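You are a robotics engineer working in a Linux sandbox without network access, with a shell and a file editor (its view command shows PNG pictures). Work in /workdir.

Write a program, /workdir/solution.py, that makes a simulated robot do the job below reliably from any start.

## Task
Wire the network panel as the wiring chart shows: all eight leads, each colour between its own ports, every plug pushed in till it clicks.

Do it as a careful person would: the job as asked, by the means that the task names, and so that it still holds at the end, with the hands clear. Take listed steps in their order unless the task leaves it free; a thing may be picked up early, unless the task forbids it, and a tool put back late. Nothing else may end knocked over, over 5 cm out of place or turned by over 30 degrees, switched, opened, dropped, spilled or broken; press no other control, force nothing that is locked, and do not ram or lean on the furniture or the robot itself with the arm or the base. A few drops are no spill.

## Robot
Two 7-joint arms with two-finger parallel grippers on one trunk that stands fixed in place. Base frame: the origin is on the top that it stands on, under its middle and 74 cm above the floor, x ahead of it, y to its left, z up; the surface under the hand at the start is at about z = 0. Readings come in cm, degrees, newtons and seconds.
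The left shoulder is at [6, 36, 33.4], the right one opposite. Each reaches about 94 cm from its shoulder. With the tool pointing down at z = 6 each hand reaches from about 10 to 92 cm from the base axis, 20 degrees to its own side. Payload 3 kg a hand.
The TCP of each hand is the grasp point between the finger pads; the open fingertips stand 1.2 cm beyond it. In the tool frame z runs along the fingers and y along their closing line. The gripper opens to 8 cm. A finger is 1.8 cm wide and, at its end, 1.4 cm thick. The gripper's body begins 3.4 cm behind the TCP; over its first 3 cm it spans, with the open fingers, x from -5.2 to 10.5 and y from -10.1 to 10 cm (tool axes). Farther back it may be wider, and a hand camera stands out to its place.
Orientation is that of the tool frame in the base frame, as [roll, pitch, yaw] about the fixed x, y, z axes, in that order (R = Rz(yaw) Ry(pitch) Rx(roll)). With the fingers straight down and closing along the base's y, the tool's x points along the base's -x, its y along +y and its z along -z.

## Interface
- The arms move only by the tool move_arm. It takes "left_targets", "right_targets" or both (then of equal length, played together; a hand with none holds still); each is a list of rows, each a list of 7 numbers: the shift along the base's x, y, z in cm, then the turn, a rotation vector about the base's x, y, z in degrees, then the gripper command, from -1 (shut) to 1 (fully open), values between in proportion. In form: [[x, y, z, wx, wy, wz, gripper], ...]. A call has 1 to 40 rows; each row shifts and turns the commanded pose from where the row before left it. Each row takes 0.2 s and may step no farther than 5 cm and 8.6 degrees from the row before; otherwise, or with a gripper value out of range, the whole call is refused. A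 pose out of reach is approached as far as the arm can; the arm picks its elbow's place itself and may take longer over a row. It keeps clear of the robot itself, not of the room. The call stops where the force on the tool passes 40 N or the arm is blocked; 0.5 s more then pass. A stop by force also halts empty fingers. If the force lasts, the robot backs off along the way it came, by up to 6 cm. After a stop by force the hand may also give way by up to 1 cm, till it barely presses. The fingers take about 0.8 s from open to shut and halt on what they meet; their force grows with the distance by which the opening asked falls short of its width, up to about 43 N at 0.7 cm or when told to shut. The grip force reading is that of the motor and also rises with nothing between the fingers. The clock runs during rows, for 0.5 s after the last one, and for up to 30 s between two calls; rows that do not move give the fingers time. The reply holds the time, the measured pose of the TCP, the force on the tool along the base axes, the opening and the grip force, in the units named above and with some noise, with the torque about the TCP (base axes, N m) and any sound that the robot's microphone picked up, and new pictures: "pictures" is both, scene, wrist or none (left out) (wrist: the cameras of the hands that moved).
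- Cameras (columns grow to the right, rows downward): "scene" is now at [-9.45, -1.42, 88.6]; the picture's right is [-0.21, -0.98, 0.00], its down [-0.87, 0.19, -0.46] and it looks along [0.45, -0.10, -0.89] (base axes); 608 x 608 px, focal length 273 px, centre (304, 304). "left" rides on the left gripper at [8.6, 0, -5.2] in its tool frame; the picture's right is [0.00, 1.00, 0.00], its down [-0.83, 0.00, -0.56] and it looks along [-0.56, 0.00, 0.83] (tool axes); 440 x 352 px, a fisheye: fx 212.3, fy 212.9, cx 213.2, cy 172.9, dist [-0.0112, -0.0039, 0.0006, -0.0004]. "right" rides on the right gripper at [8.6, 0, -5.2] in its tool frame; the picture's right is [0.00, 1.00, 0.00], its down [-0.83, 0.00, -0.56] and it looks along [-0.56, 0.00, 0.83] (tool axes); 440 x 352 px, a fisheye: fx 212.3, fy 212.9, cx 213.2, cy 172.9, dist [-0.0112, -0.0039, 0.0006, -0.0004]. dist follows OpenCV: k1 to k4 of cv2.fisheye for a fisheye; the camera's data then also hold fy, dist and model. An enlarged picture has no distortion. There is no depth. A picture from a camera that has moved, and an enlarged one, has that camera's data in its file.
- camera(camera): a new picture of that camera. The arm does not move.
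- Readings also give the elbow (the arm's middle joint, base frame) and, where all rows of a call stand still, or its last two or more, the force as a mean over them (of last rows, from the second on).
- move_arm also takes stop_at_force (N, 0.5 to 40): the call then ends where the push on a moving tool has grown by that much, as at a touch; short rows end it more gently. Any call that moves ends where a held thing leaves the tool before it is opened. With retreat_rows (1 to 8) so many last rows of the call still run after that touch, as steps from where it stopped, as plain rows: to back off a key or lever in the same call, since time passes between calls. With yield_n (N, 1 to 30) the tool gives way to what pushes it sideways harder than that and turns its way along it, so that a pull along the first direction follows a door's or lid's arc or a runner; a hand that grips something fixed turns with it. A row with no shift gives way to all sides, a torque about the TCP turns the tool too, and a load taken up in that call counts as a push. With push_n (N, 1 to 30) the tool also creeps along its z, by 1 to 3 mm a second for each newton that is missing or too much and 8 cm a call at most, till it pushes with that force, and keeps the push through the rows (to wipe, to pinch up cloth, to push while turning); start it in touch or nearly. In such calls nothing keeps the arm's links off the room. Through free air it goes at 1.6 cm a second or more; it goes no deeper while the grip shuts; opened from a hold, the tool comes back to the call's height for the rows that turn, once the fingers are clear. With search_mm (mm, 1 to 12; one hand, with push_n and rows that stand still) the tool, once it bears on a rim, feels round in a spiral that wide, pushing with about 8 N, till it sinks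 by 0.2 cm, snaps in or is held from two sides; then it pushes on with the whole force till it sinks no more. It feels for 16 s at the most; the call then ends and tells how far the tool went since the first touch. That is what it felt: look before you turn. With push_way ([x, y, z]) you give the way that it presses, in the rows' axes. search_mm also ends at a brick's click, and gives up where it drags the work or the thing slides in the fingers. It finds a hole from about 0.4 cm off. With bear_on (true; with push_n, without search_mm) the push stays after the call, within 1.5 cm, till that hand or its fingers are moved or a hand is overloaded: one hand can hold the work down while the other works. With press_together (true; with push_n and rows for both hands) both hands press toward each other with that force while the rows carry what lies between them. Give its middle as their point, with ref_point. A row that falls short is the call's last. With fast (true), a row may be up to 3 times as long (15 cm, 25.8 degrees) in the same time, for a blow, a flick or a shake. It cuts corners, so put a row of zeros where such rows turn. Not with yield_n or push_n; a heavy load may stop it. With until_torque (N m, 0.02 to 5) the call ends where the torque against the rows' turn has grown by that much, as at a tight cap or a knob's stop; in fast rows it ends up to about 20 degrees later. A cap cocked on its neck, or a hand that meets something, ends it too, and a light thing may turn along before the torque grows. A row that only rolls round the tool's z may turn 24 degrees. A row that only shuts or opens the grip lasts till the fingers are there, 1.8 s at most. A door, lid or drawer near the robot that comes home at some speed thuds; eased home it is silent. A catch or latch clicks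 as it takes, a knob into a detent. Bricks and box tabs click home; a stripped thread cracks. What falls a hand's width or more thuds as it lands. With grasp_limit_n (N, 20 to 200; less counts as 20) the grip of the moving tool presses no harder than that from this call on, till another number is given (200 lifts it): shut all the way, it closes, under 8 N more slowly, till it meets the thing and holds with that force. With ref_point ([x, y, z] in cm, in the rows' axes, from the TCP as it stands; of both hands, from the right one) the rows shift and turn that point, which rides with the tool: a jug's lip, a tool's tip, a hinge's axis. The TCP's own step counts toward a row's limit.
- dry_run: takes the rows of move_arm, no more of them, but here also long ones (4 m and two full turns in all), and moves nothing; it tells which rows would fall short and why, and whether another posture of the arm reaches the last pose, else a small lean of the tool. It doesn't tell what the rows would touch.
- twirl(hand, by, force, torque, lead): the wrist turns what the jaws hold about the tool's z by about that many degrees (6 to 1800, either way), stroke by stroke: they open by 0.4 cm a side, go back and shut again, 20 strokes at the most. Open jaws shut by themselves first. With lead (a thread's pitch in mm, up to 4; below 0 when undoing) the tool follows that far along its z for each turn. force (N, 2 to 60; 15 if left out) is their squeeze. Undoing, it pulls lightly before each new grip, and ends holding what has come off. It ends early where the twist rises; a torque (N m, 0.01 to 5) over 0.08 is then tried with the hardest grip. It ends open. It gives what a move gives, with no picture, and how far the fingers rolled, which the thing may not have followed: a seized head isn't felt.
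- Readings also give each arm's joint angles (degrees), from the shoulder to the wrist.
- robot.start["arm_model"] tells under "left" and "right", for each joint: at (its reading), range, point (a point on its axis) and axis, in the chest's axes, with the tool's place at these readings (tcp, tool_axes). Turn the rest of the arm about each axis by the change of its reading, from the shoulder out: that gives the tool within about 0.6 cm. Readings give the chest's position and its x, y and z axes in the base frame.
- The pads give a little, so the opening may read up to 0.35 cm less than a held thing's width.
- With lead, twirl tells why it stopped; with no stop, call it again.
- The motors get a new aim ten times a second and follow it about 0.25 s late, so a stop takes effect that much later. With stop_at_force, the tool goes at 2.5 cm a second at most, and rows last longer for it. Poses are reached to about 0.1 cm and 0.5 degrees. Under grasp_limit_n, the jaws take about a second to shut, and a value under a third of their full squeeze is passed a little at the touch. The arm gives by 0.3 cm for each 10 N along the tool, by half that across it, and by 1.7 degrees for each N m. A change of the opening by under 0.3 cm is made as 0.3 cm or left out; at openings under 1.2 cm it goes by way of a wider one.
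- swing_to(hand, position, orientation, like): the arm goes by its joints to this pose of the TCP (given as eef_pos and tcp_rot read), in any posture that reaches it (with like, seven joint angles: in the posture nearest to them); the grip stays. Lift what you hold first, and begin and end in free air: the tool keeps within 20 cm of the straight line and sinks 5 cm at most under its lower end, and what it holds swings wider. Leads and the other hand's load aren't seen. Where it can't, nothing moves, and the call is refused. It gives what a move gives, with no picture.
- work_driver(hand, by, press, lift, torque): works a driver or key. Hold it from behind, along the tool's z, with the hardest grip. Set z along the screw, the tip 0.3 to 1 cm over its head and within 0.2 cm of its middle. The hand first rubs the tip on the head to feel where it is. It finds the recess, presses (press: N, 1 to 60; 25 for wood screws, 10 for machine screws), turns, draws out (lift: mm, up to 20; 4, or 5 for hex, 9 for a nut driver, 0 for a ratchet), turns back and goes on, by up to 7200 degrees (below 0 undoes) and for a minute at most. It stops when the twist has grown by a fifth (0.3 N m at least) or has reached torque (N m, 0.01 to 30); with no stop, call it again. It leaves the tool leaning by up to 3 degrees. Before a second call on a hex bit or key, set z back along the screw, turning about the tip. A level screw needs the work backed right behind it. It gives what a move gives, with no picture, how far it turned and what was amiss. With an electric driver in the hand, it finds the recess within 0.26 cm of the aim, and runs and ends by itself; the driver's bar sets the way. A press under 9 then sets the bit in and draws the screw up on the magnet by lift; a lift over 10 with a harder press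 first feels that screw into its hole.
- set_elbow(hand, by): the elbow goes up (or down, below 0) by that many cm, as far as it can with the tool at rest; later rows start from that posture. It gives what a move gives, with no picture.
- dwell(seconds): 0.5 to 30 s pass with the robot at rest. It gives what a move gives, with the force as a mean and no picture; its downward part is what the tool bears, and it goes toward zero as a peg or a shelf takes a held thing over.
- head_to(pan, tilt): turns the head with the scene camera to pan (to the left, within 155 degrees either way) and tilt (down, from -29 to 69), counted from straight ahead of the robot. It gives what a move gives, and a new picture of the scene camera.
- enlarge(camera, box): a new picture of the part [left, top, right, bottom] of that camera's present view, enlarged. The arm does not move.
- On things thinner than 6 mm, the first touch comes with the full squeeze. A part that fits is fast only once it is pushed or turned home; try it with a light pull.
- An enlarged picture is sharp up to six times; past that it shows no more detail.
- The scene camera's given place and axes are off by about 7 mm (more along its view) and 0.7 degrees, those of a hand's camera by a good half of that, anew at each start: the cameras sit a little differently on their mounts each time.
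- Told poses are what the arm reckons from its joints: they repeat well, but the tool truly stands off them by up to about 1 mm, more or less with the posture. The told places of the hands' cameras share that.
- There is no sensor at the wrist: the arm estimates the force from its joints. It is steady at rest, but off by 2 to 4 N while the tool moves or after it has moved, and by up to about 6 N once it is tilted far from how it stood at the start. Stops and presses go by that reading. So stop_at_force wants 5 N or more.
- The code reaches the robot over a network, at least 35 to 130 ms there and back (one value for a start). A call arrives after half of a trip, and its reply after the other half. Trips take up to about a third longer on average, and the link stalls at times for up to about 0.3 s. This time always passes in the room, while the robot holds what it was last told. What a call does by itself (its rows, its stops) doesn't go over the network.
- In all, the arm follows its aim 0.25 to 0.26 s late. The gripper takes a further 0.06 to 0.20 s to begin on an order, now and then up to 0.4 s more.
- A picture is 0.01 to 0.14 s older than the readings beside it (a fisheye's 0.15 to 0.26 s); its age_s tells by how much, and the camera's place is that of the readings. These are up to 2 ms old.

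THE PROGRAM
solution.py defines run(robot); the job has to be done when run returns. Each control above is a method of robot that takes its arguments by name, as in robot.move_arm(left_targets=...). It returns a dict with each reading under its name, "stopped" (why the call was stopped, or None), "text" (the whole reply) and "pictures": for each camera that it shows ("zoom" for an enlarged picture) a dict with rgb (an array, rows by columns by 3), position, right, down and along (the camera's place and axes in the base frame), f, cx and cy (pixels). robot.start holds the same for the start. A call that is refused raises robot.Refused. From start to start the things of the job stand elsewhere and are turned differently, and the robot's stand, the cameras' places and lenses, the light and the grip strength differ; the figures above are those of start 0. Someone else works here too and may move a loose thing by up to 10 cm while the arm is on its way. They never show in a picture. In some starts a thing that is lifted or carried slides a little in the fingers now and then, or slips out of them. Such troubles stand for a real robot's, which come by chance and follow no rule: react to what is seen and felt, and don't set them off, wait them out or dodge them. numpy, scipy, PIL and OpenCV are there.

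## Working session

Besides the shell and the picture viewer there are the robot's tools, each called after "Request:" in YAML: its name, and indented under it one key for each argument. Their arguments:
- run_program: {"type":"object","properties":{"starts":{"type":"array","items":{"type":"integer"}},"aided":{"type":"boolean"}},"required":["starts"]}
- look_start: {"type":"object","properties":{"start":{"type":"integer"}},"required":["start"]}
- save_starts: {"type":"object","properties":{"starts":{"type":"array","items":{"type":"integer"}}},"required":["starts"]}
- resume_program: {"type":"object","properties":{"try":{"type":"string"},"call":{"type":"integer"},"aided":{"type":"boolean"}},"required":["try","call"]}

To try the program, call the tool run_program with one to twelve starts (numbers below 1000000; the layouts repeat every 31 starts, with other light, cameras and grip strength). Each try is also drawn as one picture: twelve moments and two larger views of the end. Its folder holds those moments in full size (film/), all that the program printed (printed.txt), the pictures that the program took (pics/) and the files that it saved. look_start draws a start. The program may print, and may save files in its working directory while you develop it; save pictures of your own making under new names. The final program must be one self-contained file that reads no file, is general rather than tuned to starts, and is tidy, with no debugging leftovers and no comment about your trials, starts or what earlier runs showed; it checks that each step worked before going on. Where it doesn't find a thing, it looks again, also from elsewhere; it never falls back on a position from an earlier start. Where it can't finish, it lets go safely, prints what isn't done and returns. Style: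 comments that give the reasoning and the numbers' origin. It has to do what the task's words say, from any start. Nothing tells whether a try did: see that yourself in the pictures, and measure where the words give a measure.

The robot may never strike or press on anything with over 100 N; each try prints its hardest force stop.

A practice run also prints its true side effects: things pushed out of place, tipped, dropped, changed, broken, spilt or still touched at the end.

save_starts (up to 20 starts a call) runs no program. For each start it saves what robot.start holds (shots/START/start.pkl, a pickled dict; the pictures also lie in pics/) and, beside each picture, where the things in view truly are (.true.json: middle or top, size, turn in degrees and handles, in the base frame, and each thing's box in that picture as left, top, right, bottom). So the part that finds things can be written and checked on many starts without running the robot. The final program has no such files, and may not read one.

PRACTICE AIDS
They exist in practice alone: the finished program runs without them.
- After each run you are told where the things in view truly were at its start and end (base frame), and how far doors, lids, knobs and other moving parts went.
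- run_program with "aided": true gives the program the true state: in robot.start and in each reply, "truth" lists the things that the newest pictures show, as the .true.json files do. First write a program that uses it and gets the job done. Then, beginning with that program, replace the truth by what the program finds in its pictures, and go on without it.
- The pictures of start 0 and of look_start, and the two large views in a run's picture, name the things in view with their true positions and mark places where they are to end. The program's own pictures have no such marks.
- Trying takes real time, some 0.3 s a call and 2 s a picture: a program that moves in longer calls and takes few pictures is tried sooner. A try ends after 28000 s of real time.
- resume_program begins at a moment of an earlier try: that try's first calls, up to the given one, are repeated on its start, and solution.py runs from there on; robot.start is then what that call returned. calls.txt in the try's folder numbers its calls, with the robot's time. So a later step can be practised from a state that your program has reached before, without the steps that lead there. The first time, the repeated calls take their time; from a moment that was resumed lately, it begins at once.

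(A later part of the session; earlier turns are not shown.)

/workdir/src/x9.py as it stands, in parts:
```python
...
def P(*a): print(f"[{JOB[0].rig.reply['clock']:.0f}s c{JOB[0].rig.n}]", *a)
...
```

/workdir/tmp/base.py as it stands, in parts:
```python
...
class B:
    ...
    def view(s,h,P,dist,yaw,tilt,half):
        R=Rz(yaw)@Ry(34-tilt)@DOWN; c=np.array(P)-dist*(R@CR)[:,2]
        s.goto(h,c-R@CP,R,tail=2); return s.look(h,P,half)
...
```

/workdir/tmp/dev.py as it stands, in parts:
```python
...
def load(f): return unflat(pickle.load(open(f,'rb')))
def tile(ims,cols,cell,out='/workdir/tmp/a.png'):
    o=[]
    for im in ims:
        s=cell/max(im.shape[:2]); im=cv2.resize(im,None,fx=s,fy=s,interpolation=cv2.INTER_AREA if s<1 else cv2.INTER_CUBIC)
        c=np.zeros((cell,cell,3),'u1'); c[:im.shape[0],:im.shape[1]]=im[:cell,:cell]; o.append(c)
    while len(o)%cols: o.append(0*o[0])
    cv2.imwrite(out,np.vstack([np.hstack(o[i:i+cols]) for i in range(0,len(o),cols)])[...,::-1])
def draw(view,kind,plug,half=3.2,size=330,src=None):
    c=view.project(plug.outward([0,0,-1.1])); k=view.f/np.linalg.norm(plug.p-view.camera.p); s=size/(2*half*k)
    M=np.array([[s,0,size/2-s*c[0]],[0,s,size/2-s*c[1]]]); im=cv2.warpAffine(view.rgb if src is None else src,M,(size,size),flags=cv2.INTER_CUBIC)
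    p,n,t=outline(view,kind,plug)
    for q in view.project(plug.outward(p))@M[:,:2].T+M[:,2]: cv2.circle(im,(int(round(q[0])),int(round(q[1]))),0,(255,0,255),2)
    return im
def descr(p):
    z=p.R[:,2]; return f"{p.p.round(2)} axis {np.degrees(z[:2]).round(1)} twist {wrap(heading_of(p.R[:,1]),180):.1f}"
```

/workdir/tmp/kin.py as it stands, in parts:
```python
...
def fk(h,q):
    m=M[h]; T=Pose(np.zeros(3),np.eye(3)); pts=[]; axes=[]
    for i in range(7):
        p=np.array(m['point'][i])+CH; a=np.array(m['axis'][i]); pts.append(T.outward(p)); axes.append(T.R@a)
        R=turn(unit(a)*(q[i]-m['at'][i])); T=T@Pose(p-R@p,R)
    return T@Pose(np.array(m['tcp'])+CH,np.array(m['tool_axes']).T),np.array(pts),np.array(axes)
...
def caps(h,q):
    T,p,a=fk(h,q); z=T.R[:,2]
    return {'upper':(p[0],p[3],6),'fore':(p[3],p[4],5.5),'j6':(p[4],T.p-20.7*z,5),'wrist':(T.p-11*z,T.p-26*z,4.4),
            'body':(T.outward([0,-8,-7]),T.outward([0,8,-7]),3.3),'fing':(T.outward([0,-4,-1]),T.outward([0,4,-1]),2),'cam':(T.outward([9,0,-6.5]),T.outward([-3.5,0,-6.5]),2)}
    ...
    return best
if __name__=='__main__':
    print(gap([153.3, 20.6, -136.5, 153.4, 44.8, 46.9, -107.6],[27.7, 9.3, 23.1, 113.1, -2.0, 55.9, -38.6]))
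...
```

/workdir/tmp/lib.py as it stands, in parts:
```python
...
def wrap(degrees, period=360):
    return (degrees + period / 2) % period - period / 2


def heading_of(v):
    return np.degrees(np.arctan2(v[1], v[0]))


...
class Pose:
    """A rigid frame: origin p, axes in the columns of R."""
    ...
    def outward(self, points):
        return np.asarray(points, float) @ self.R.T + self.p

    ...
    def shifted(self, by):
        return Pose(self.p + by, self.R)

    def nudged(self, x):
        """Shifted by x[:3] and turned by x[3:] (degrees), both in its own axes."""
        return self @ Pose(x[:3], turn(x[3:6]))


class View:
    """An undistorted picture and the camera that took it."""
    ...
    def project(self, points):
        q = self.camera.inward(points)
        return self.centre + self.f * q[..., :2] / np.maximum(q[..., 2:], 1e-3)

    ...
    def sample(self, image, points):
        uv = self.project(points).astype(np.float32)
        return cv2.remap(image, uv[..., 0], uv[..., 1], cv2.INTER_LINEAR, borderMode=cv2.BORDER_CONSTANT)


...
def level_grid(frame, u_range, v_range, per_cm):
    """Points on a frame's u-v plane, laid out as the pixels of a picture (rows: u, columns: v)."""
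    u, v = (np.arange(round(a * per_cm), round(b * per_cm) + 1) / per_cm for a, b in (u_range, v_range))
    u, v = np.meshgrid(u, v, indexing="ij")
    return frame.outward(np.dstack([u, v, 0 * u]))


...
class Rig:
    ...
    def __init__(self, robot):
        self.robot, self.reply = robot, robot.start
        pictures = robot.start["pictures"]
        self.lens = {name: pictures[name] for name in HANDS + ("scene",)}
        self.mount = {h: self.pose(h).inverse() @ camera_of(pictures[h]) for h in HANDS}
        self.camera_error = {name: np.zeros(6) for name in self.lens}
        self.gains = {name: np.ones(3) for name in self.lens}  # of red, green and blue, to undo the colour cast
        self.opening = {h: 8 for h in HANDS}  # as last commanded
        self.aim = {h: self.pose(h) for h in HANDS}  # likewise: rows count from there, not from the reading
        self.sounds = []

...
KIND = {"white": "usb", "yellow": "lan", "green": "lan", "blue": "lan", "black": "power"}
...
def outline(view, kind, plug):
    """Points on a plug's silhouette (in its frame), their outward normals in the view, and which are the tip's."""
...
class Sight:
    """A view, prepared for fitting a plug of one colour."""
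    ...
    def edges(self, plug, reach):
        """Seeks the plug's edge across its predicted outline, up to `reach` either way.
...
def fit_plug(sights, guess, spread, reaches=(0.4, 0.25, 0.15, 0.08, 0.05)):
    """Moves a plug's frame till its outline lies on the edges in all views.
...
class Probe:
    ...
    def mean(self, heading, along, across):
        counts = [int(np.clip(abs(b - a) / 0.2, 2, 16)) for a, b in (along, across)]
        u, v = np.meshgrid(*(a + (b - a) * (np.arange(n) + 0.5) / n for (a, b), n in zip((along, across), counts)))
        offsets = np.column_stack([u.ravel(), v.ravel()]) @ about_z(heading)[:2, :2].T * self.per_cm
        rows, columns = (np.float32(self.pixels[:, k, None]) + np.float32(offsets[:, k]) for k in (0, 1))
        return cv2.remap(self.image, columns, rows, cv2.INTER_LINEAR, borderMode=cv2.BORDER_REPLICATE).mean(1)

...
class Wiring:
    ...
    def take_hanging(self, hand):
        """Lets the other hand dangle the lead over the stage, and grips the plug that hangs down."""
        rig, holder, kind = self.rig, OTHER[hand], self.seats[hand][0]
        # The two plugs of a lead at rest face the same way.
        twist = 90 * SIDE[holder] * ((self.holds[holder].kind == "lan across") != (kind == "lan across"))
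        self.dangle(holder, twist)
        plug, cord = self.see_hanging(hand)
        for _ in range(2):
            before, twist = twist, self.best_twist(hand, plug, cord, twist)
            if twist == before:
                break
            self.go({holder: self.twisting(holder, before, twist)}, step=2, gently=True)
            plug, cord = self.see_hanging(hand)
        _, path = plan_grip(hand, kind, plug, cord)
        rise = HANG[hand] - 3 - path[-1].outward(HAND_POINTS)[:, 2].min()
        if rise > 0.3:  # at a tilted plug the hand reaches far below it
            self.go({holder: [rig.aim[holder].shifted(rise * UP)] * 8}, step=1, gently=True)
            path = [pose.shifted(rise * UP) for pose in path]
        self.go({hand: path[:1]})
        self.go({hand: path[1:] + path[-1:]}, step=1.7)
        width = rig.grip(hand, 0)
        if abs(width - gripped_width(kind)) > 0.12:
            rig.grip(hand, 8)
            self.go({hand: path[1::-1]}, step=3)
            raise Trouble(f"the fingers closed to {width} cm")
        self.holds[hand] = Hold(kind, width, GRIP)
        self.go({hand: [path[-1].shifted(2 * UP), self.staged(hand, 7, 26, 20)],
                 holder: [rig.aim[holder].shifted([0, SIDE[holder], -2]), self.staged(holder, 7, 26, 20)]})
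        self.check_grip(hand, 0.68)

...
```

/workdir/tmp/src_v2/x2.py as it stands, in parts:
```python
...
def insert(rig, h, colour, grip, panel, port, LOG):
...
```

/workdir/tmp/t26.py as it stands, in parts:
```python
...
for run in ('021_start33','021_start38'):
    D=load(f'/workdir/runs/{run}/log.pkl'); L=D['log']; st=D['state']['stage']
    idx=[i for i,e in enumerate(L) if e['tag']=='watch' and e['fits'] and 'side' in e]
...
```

View /workdir/tmp/a.png

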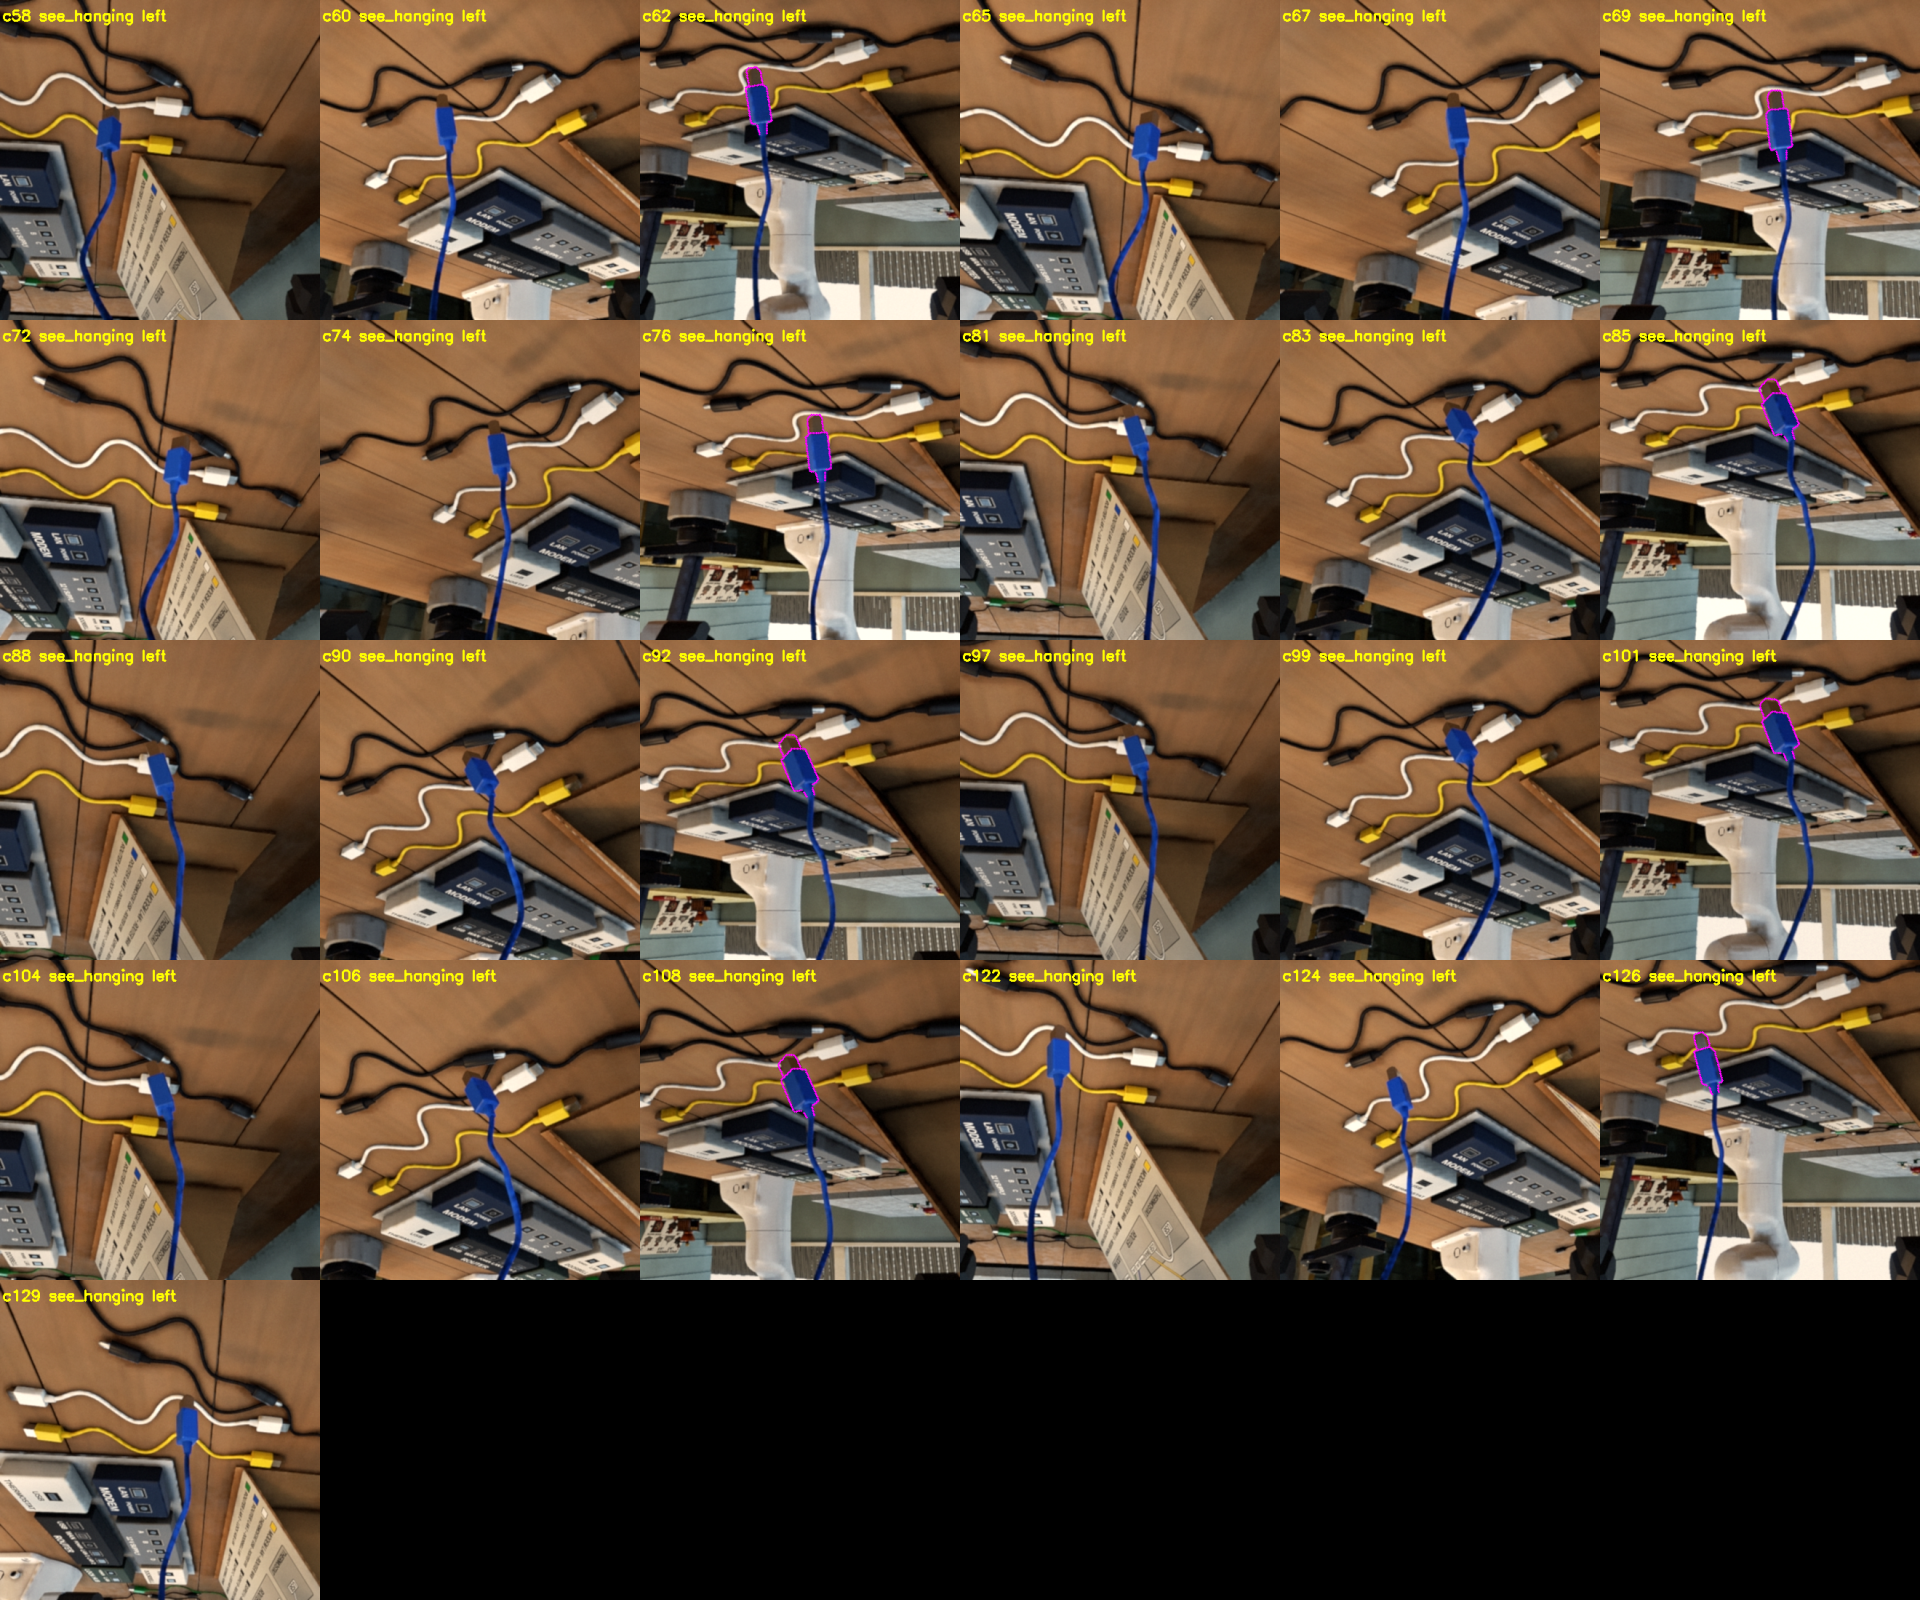

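```bash
cd /workdir && cat > tmp/t27.py <<'EOF'
import sys,time; sys.path.insert(0,'/workdir/tmp')
from dev import *
np.set_printoptions(suppress=True,precision=2,linewidth=200)
ims=[]
D=load(f'/workdir/runs/{sys.argv[1]}/log.pkl'); L=D['log']
idx=[i for i,e in enumerate(L) if e['tag']=='see_hanging' and e['fits'] and int(sys.argv[2])<=e['n']<=int(sys.argv[3])]
for i in idx:
    e=L[i]; kind=KIND[e['colour']]; S_=[Sight(x['view'],e['colour'],kind) for x in L[i-2:i+1]]
    k,g,p,q=max(e['fits'],key=lambda f:f[3]); out=[]
    for s in S_:
        c=s.view.camera; best=None
        pp,qq=fit_plug([s],p,[.3,.3,.3,.01,.01,.01],reaches=(.25,.15,.08,.05)); out.append(f"{(c.R.T@(pp.p-p.p))} {qq:.2f}")
        ims.append(draw(s.view,kind,p,3,310))
    print(e['n'],S_[0].view.rgb.shape,round(S_[0].view.f/24),descr(p),f'{q:.2f}',*out)
tile(ims[:24],6,310)
EOF
python tmp/t27.py 022_start33 40 170
```

```text
46 (440, 440, 3) 21 [45.3  27.33  6.59] axis [-0.8 -3.5] twist 86.4 0.49 [ 0.    0.06 -0.08] 0.63 [ 0.01 -0.06  0.19] 0.41 [-0.   -0.   -0.03] 0.58
53 (440, 440, 3) 20 [45.27 27.27  6.57] axis [-1.3 -3.7] twist 86.7 0.54 [-0.    0.02 -0.11] 0.63 [-0.   -0.05  0.24] 0.48 [ 0.    0.01 -0.07] 0.60
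62 (440, 440, 3) 21 [46.13 27.65  7.12] axis [ 1.4 -2.4] twist 58.1 0.53 [ 0.03 -0.03  0.25] 0.54 [ 0.   -0.06  0.29] 0.56 [-0.   -0.04  0.29] 0.64
71 (440, 440, 3) 21 [46.   27.33  6.64] axis [ 0.4 -2.5] twist 25.9 0.53 [ 0.03 -0.01  0.22] 0.55 [-0.   -0.06  0.29] 0.64 [ 0.   -0.05  0.26] 0.64
88 (440, 440, 3) 21 [44.4  26.56 16.65] axis [-4.8  9.3] twist 13.3 0.34 [ 0.02 -0.06  0.37] 0.52 [ 0.04 -0.07  0.27] 0.42 [ 0.01  0.03 -0.06] 0.24
95 (440, 440, 3) 21 [44.46 26.54 16.67] axis [-4.6  9.6] twist 18.6 0.38 [ 0.   -0.03  0.2 ] 0.61 [ 0.01 -0.05  0.23] 0.40 [0.   0.01 0.02] 0.20
137 (440, 440, 3) 21 [44.76 25.17 16.48] axis [-3.9  1. ] twist -67.4 0.29 [ 0.08 -0.02  0.17] 0.35 [-0.02 -0.01  0.14] 0.20 [ 0.01 -0.02  0.12] 0.34
144 (440, 440, 3) 20 [44.76 25.09 16.51] axis [-3.9  1.2] twist -67.3 0.36 [0.06 0.03 0.15] 0.43 [0.03 0.01 0.12] 0.18 [ 0.04 -0.01  0.11] 0.30
161 (440, 440, 3) 21 [44.11 26.44  6.43] axis [ -8.1 -11.7] twist -88.9 0.39 [-0.02 -0.05  0.09] 0.29 [-0.04 -0.06 -0.08] 0.29 [ 0.01 -0.02  0.13] 0.45
168 (440, 440, 3) 21 [44.08 26.39  6.44] axis [ -8.9 -13.2] twist -63.0 0.37 [ 0.   -0.03  0.07] 0.19 [-0.03 -0.06 -0.01] 0.25 [ 0.01 -0.04  0.05] 0.42
```

View /workdir/tmp/a.png

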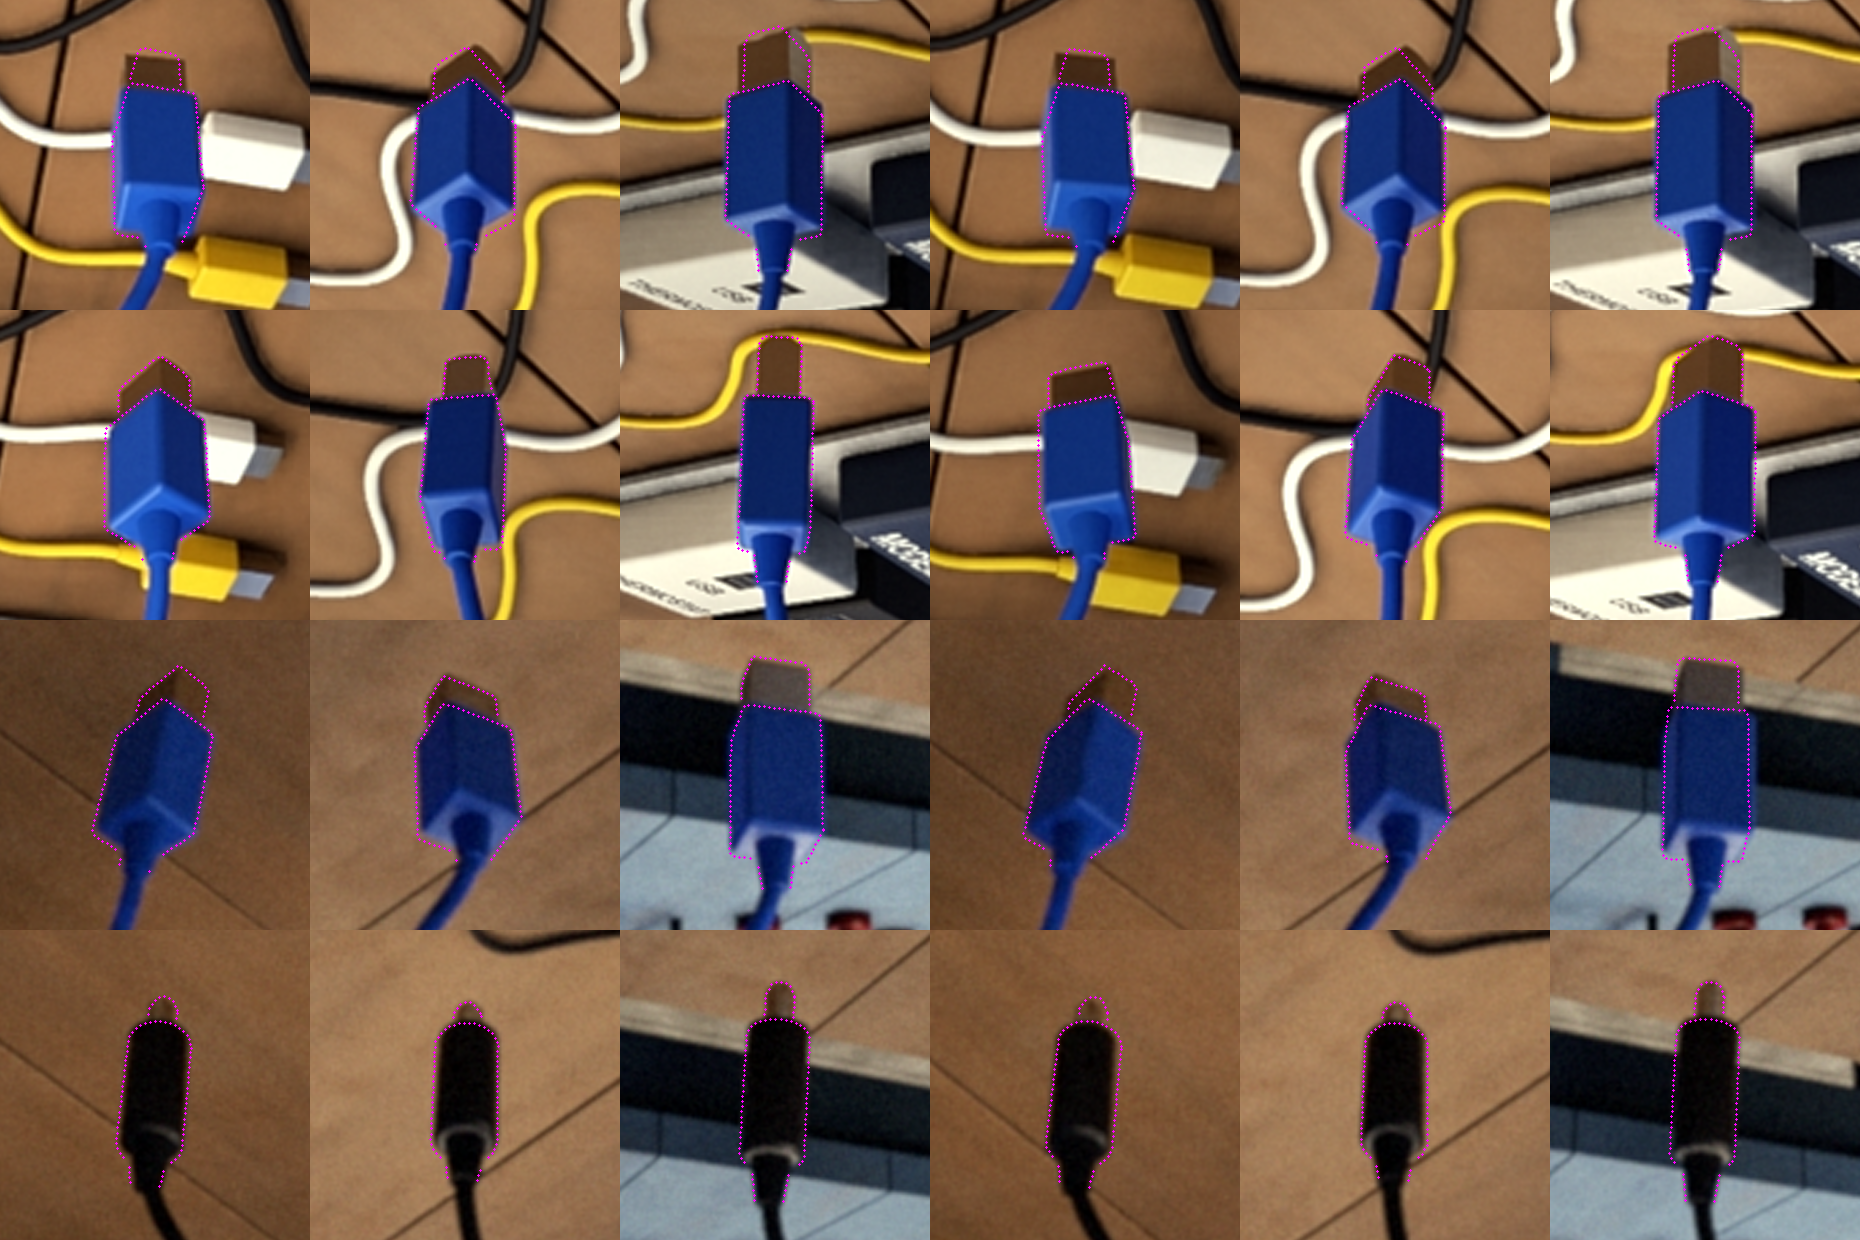

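```bash
cd /workdir && cat > tmp/t28.py <<'EOF'
import sys,time; sys.path.insert(0,'/workdir/tmp')
from dev import *
np.set_printoptions(suppress=True,precision=2,linewidth=200)
def fit2(sights, guess, reaches=(0.4, 0.25, 0.15, 0.08, 0.05), shrink=0.03):
    n=len(sights); x=np.zeros(7+2*n); spread=np.array([1,1,1,15,15,30,shrink]+[0.1]*(2*n))
    for reach in reaches:
        found=[]
        for k,s in enumerate(sights):
            off=s.view.camera.R[:,:2]@x[7+2*k:9+2*k]
            found.append((s.view,*s.edges(guess.nudged(x).shifted(off),reach)))
        def misses(x):
            plug=guess.nudged(x)
            return np.concatenate([(((view.project(plug.outward(points))-pixels)/per_cm+x[7+2*k:9+2*k])*normals).sum(1)-x[6]
                                   for k,(view,points,normals,pixels,_,per_cm,_) in enumerate(found)])
        weights=np.concatenate([f[4] for f in found]); scale=reach/3
        for _ in range(3):
            miss=misses(x); slopes=np.column_stack([(misses(x+d)-miss)/0.01 for d in 0.01*np.eye(len(x))])
            w=weights/(1+(miss/scale)**2)/(3*scale)**2; prior=1/np.square(spread)
            x=x-np.linalg.solve(slopes.T*w@slopes+np.diag(prior),slopes.T@(w*miss)+prior*x)
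    tip=np.concatenate([f[6] for f in found]); g=weights*np.exp(-(misses(x)/0.035)**2)
    # tip by gradient
    sc=[];inn=[]
    for k,s in enumerate(sights):
        off=s.view.camera.R[:,:2]@x[7+2*k:9+2*k]; P=guess.nudged(x).shifted(off)
        sx,sy=(cv2.Sobel(s.tone,cv2.CV_32F,*o)/8 for o in ((1,0),(0,1)))
        pts,nr,t=outline(s.view,s.kind,P); pl=P.outward(pts[t])[None]; nr=nr[t]
        a=np.linalg.norm(s.view.sample(sx,pl)*nr[:,:1]+s.view.sample(sy,pl)*nr[:,1:],axis=2)[0]
        sc+=list(a/(a+.015))
    return guess.nudged(x),float(g[~tip].mean()),float(g[tip].mean()),float(np.mean(sc)),x[6],abs(x[7:]).max()
if __name__=='__main__':
  ims=[]
  for run in sys.argv[1:]:
    D=load(f'/workdir/runs/{run}/log.pkl'); L=D['log']
    idx=[i for i,e in enumerate(L) if e['tag']=='see_hanging' and e['fits'] and e['colour']!='black']
    for i in idx:
        e=L[i]; kind=KIND[e['colour']]; S_=[Sight(x['view'],e['colour'],kind) for x in L[i-2:i+1]]
        fits=[fit2(S_,e['located'][0].nudged([0,0,0,0,0,t])) for t in range(0,180,30)]
        b=max(fits,key=lambda f:f[1]); h=heading_of(b[0].R[:,0]); o=max([f for f in fits if abs(wrap(heading_of(f[0].R[:,0])-h,180))>40] or [b],key=lambda f:f[1])
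        old=max(e['fits'],key=lambda f:f[3])
        print(run[-2:],e['n'],f"old {wrap(heading_of(old[2].R[:,0]),180):.0f} {old[3]:.2f} |",*[f"{wrap(heading_of(f[0].R[:,0]),180):.0f} q{f[1]:.2f} t{f[2]:.2f} g{f[3]:.2f} s{f[4]:.3f} m{f[5]:.2f} |" for f in (b,o)])
EOF
python tmp/t28.py 022_start33 022_start34 022_start38
```

```text
33 46 old -4 0.49 | -89 q0.68 t0.33 g0.83 s0.032 m0.03 | -3 q0.53 t0.03 g0.60 s-0.001 m0.04 |
33 53 old -3 0.54 | -90 q0.69 t0.30 g0.83 s0.033 m0.03 | -3 q0.54 t0.04 g0.65 s-0.001 m0.01 |
33 62 old -32 0.53 | -30 q0.68 t0.45 g0.85 s0.029 m0.02 | 60 q0.46 t0.22 g0.62 s0.065 m0.03 |
33 71 old -64 0.53 | -66 q0.72 t0.36 g0.86 s0.034 m0.04 | 34 q0.61 t0.16 g0.65 s0.041 m0.05 |
33 88 old -77 0.34 | -82 q0.61 t0.27 g0.77 s0.048 m0.04 | -19 q0.39 t0.18 g0.57 s0.026 m0.02 |
33 95 old -72 0.38 | -82 q0.62 t0.26 g0.78 s0.049 m0.03 | -17 q0.38 t0.15 g0.56 s0.035 m0.05 |
34 46 old -85 0.39 | -86 q0.57 t0.50 g0.87 s0.035 m0.03 | 23 q0.46 t0.15 g0.66 s0.027 m0.03 |
34 53 old 4 0.42 | -86 q0.57 t0.44 g0.87 s0.037 m0.06 | 24 q0.47 t0.18 g0.66 s0.030 m0.03 |
34 62 old -37 0.43 | -39 q0.60 t0.46 g0.85 s0.036 m0.03 | 53 q0.41 t0.14 g0.54 s0.052 m0.05 |
34 69 old 50 0.35 | -40 q0.57 t0.41 g0.84 s0.041 m0.03 | 50 q0.43 t0.15 g0.62 s0.037 m0.06 |
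34 78 old -37 0.40 | -39 q0.58 t0.49 g0.86 s0.037 m0.03 | 55 q0.40 t0.15 g0.55 s0.052 m0.06 |
34 85 old -20 0.43 | -18 q0.65 t0.41 g0.84 s0.036 m0.02 | 69 q0.47 t0.16 g0.57 s0.066 m0.04 |
34 92 old -20 0.40 | -17 q0.63 t0.37 g0.85 s0.039 m0.03 | 69 q0.45 t0.13 g0.51 s0.068 m0.03 |
34 109 old -48 0.46 | -48 q0.60 t0.34 g0.81 s0.026 m0.05 | 45 q0.39 t0.11 g0.55 s0.004 m0.08 |
34 116 old -48 0.44 | -46 q0.55 t0.35 g0.78 s0.029 m0.04 | 48 q0.40 t0.12 g0.49 s0.003 m0.04 |
34 125 old 80 0.45 | 87 q0.65 t0.26 g0.80 s0.038 m0.05 | 10 q0.44 t0.11 g0.60 s0.038 m0.05 |
34 132 old 79 0.41 | 87 q0.65 t0.28 g0.80 s0.041 m0.05 | 9 q0.44 t0.12 g0.58 s0.043 m0.05 |
34 141 old -56 0.38 | -60 q0.68 t0.26 g0.82 s0.039 m0.06 | 41 q0.47 t0.10 g0.53 s0.032 m0.06 |
34 148 old -59 0.41 | -60 q0.67 t0.23 g0.82 s0.042 m0.05 | 40 q0.48 t0.04 g0.51 s0.043 m0.06 |
38 63 old -83 0.34 | -80 q0.45 t0.21 g0.65 s-0.028 m0.11 | 1 q0.43 t0.19 g0.61 s-0.027 m0.13 |
38 70 old -1 0.56 | -86 q0.75 t0.36 g0.82 s0.037 m0.03 | -1 q0.60 t0.07 g0.64 s0.008 m0.02 |
38 79 old -39 0.56 | -41 q0.67 t0.43 g0.86 s0.023 m0.03 | 57 q0.44 t0.11 g0.60 s0.034 m0.07 |
38 88 old -60 0.53 | -62 q0.70 t0.32 g0.82 s0.027 m0.02 | 38 q0.55 t0.15 g0.67 s0.032 m0.04 |
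38 105 old -49 0.50 | -47 q0.68 t0.19 g0.79 s0.032 m0.09 | 47 q0.41 t0.12 g0.49 s-0.009 m0.08 |
38 112 old -50 0.44 | -47 q0.68 t0.18 g0.78 s0.033 m0.05 | 36 q0.41 t0.04 g0.48 s0.017 m0.07 |
38 121 old 1 0.37 | 88 q0.65 t0.34 g0.82 s0.045 m0.04 | 10 q0.38 t0.13 g0.60 s0.041 m0.06 |
38 128 old 89 0.39 | 87 q0.61 t0.35 g0.83 s0.042 m0.02 | 7 q0.39 t0.16 g0.62 s0.045 m0.02 |
38 137 old -58 0.46 | -62 q0.59 t0.24 g0.82 s0.030 m0.07 | 26 q0.37 t0.13 g0.53 s-0.000 m0.05 |
38 144 old -58 0.43 | -61 q0.60 t0.22 g0.82 s0.033 m0.03 | 31 q0.36 t0.05 g0.40 s-0.022 m0.03 |
```

```bash
cd /workdir && cat > tmp/t29.py <<'EOF'
from kin import *
np.set_printoptions(suppress=True,precision=1,linewidth=170)
T,p,a=fk('left',[9,37,-2,107,23,86,-137]); print(T.p,T.R.round(2)); print(p); print({k:v for k,v in caps('left',[9,37,-2,107,23,86,-137]).items()})
D=load('/workdir/runs/022_start44/log.pkl'); print(D['state']['chart'].p, D['state']['chart'].outward([0,21.4,0]), D['state']['chart'].outward([15,21.4,26]))
ims=[e['view'].rgb for e in D['log'] if e['tag']=='recover' and 218<e['n']<224]
tile(ims,1,900)
EOF
cd tmp && python t29.py; sed -n 218,222p ../runs/022_start44/calls.txt | cut -c1-300; ls ../runs/022_start44/film
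```

```text
[50.6 22.8  8.2] [[ 0.3  0.6 -0.7]
 [ 0.6 -0.7 -0.3]
 [-0.7 -0.4 -0.6]]
[[ 6.  36.  33.4]
 [ 6.  36.  33.4]
 [24.8 33.  58.6]
 [31.3 32.3 53.7]
 [60.4 29.1 27.5]
 [60.4 29.1 27.5]
 [58.1 25.7 14.2]]
{'upper': (array([ 6. , 36. , 33.4]), array([31.3, 32.3, 53.7]), 6), 'fore': (array([31.3, 32.3, 53.7]), array([60.4, 29.1, 27.5]), 5.5), 'j6': (array([60.4, 29.1, 27.5]), array([66. , 28.7, 20.7]), 5), 'wrist': (array([58.8, 26. , 14.8]), array([70. , 30.2, 23.9]), 4.4), 'body': (array([51.2, 30.6, 15.4]), array([60.5, 19. ,  9.5]), 3.3), 'fing': (array([49.1, 26. , 10.3]), array([53.7, 20.2,  7.3]), 2), 'cam': (array([58.5, 30.3,  5.8]), array([54.3, 22.5, 14.6]), 2)}
[ 42.8 -13.4   0. ] [42.7  8.   0. ] [57.7  8.1 26. ]
218 340.4 s enlarge
219 344.1 s move_arm
220 346.9 s move_arm
221 347.1 s enlarge
222 348.6 s dwell
00_0s.png
01_32s.png
02_56s.png
03_81s.png
04_111s.png
05_139s.png
06_166s.png
07_208s.png
08_259s.png
09_322s.png
10_406s.png
11_489s.png
```

View /workdir/tmp/a.png

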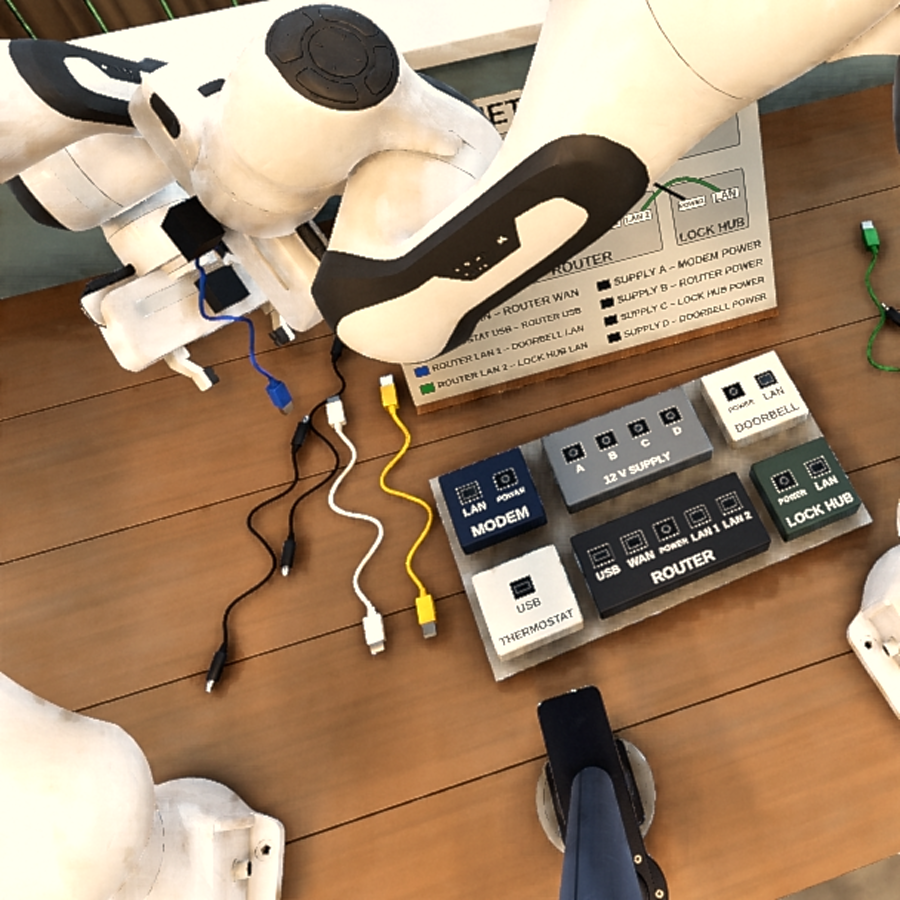

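```bash
cd /workdir && cat > tmp/t30.py <<'EOF'
import sys; sys.path.insert(0,'/workdir/tmp')
from dev import *
ims=[]
P=np.load('/workdir/tmp/panels.npy'); print(P.round(1))
for s in range(20):
    st=pickle.load(open(f'/workdir/shots/{s}/start.pkl','rb')); v=View(st['pictures']['scene'])
    g=level_grid(Pose([0,0,0],np.eye(3)),(40,130),(-80,70),3); im=v.sample(v.rgb,g)
    for x in (60,70,80,90,100): cv2.line(im,(0,(x-40)*3),(im.shape[1],(x-40)*3),(255,0,255) if x==70 else (0,255,255),1)
    im=np.ascontiguousarray(im[::-1,::-1]); cv2.putText(im,str(s),(5,30),0,1,(255,255,0),2); ims.append(im)
cv2.imwrite('/workdir/tmp/a.png',np.vstack([np.hstack(ims[i:i+4]) for i in range(0,20,4)])[...,::-1])
EOF
python tmp/t30.py
```

```text
[[ 26.2  -7.9  -1. ]
 [ 31.6 -14.5  11. ]
 [ 30.8  -8.1   1. ]
 [ 30.8 -11.6   3. ]
 [ 32.5  -8.7   1. ]
 [ 31.9   0.9   6. ]
 [ 35.5  -0.6  -1. ]
 [ 30.9 -13.8   6. ]
 [ 31.2 -11.6  -1. ]
 [ 31.2   1.    4. ]
 [ 28.2 -12.3  -1. ]
 [ 27.8  -3.    0. ]
 [ 24.8  -2.4  -3. ]
 [ 20.9 -14.5   6. ]
 [ 23.5 -16.4  -4. ]
 [ 28.5 -12.2   2. ]
 [ 32.2 -14.    8. ]
 [ 23.5 -10.8   2. ]
 [ 25.5  -0.7   1. ]
 [ 26.5  -3.7   1. ]]
```

View /workdir/tmp/a.png

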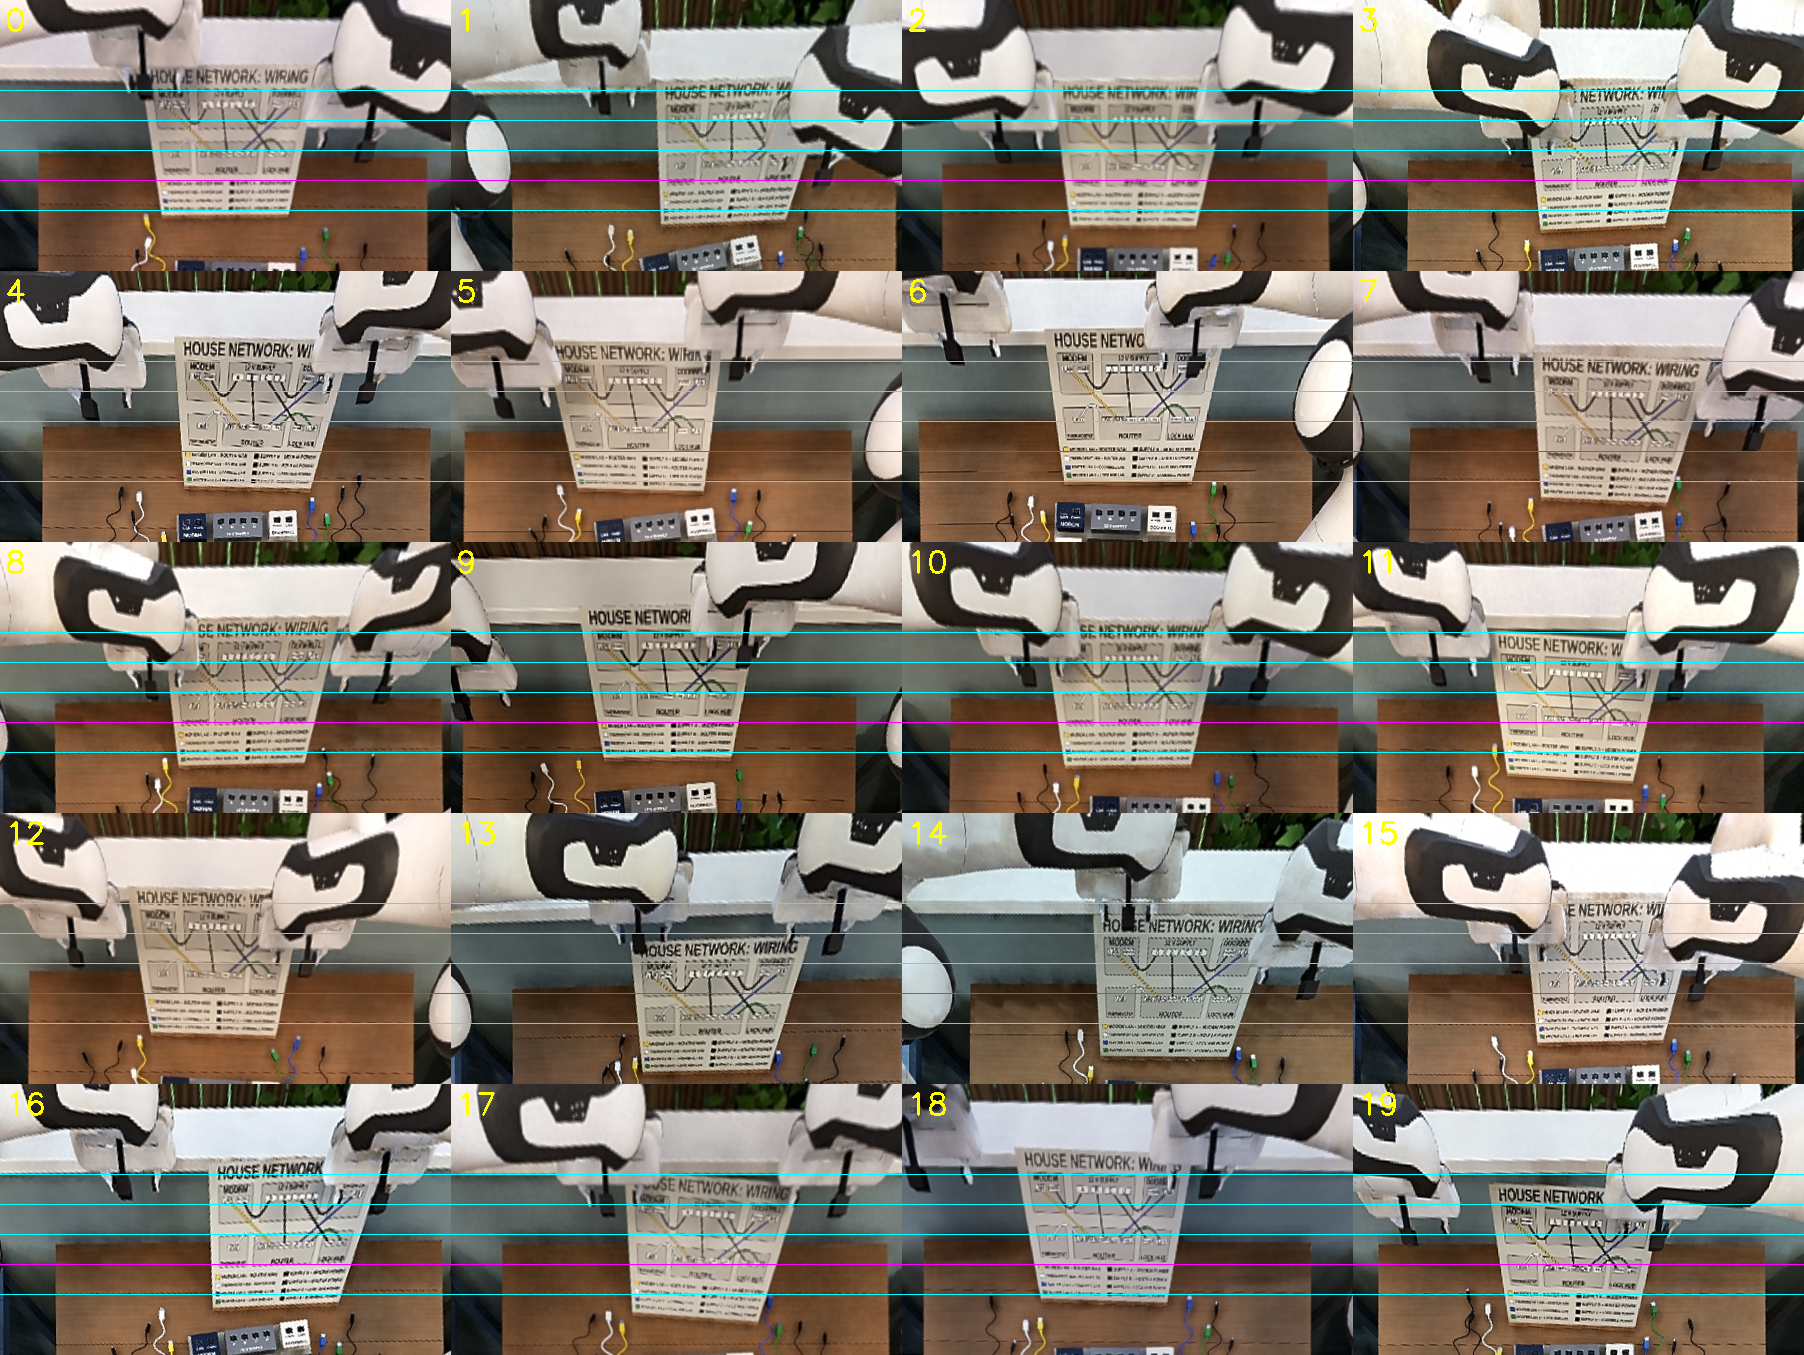

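```bash
cd /workdir
cat > tmp/t31.py <<'EOF'
import sys; sys.path.insert(0,'/workdir/tmp')
from dev import *
# run:n ... -> three stations with trace, pre-grip picture
ims=[]
for a in sys.argv[1:]:
    run,n=a.split(':'); L=load(f'/workdir/runs/{run}/log.pkl')['log']; i=[k for k,e in enumerate(L) if e['n']==int(n)][0]; e=L[i]
    for x in L[i-2:i+3]:
        im=x['view'].rgb.copy()
        if x['tag']!='check_grip' and x['name']!='scene':
            for c in x['view'].project(e['cord']): cv2.circle(im,(int(c[0]),int(c[1])),2,(255,0,255),-1)
            k=KIND[e['colour']]
            for c in x['view'].project(e['plug'].outward(outline(x['view'],k,e['plug'])[0]))[::2]: cv2.circle(im,(int(c[0]),int(c[1])),0,(0,255,255),1)
        cv2.putText(im,f"{run[-2:]} c{x['n']}",(3,25),0,.7,(255,255,0),2); ims.append(im)
tile(ims,5,380)
EOF
python tmp/t31.py 022_start33:226 022_start34:279 022_start38:272 022_start34:200
```

```text
(no output)
```

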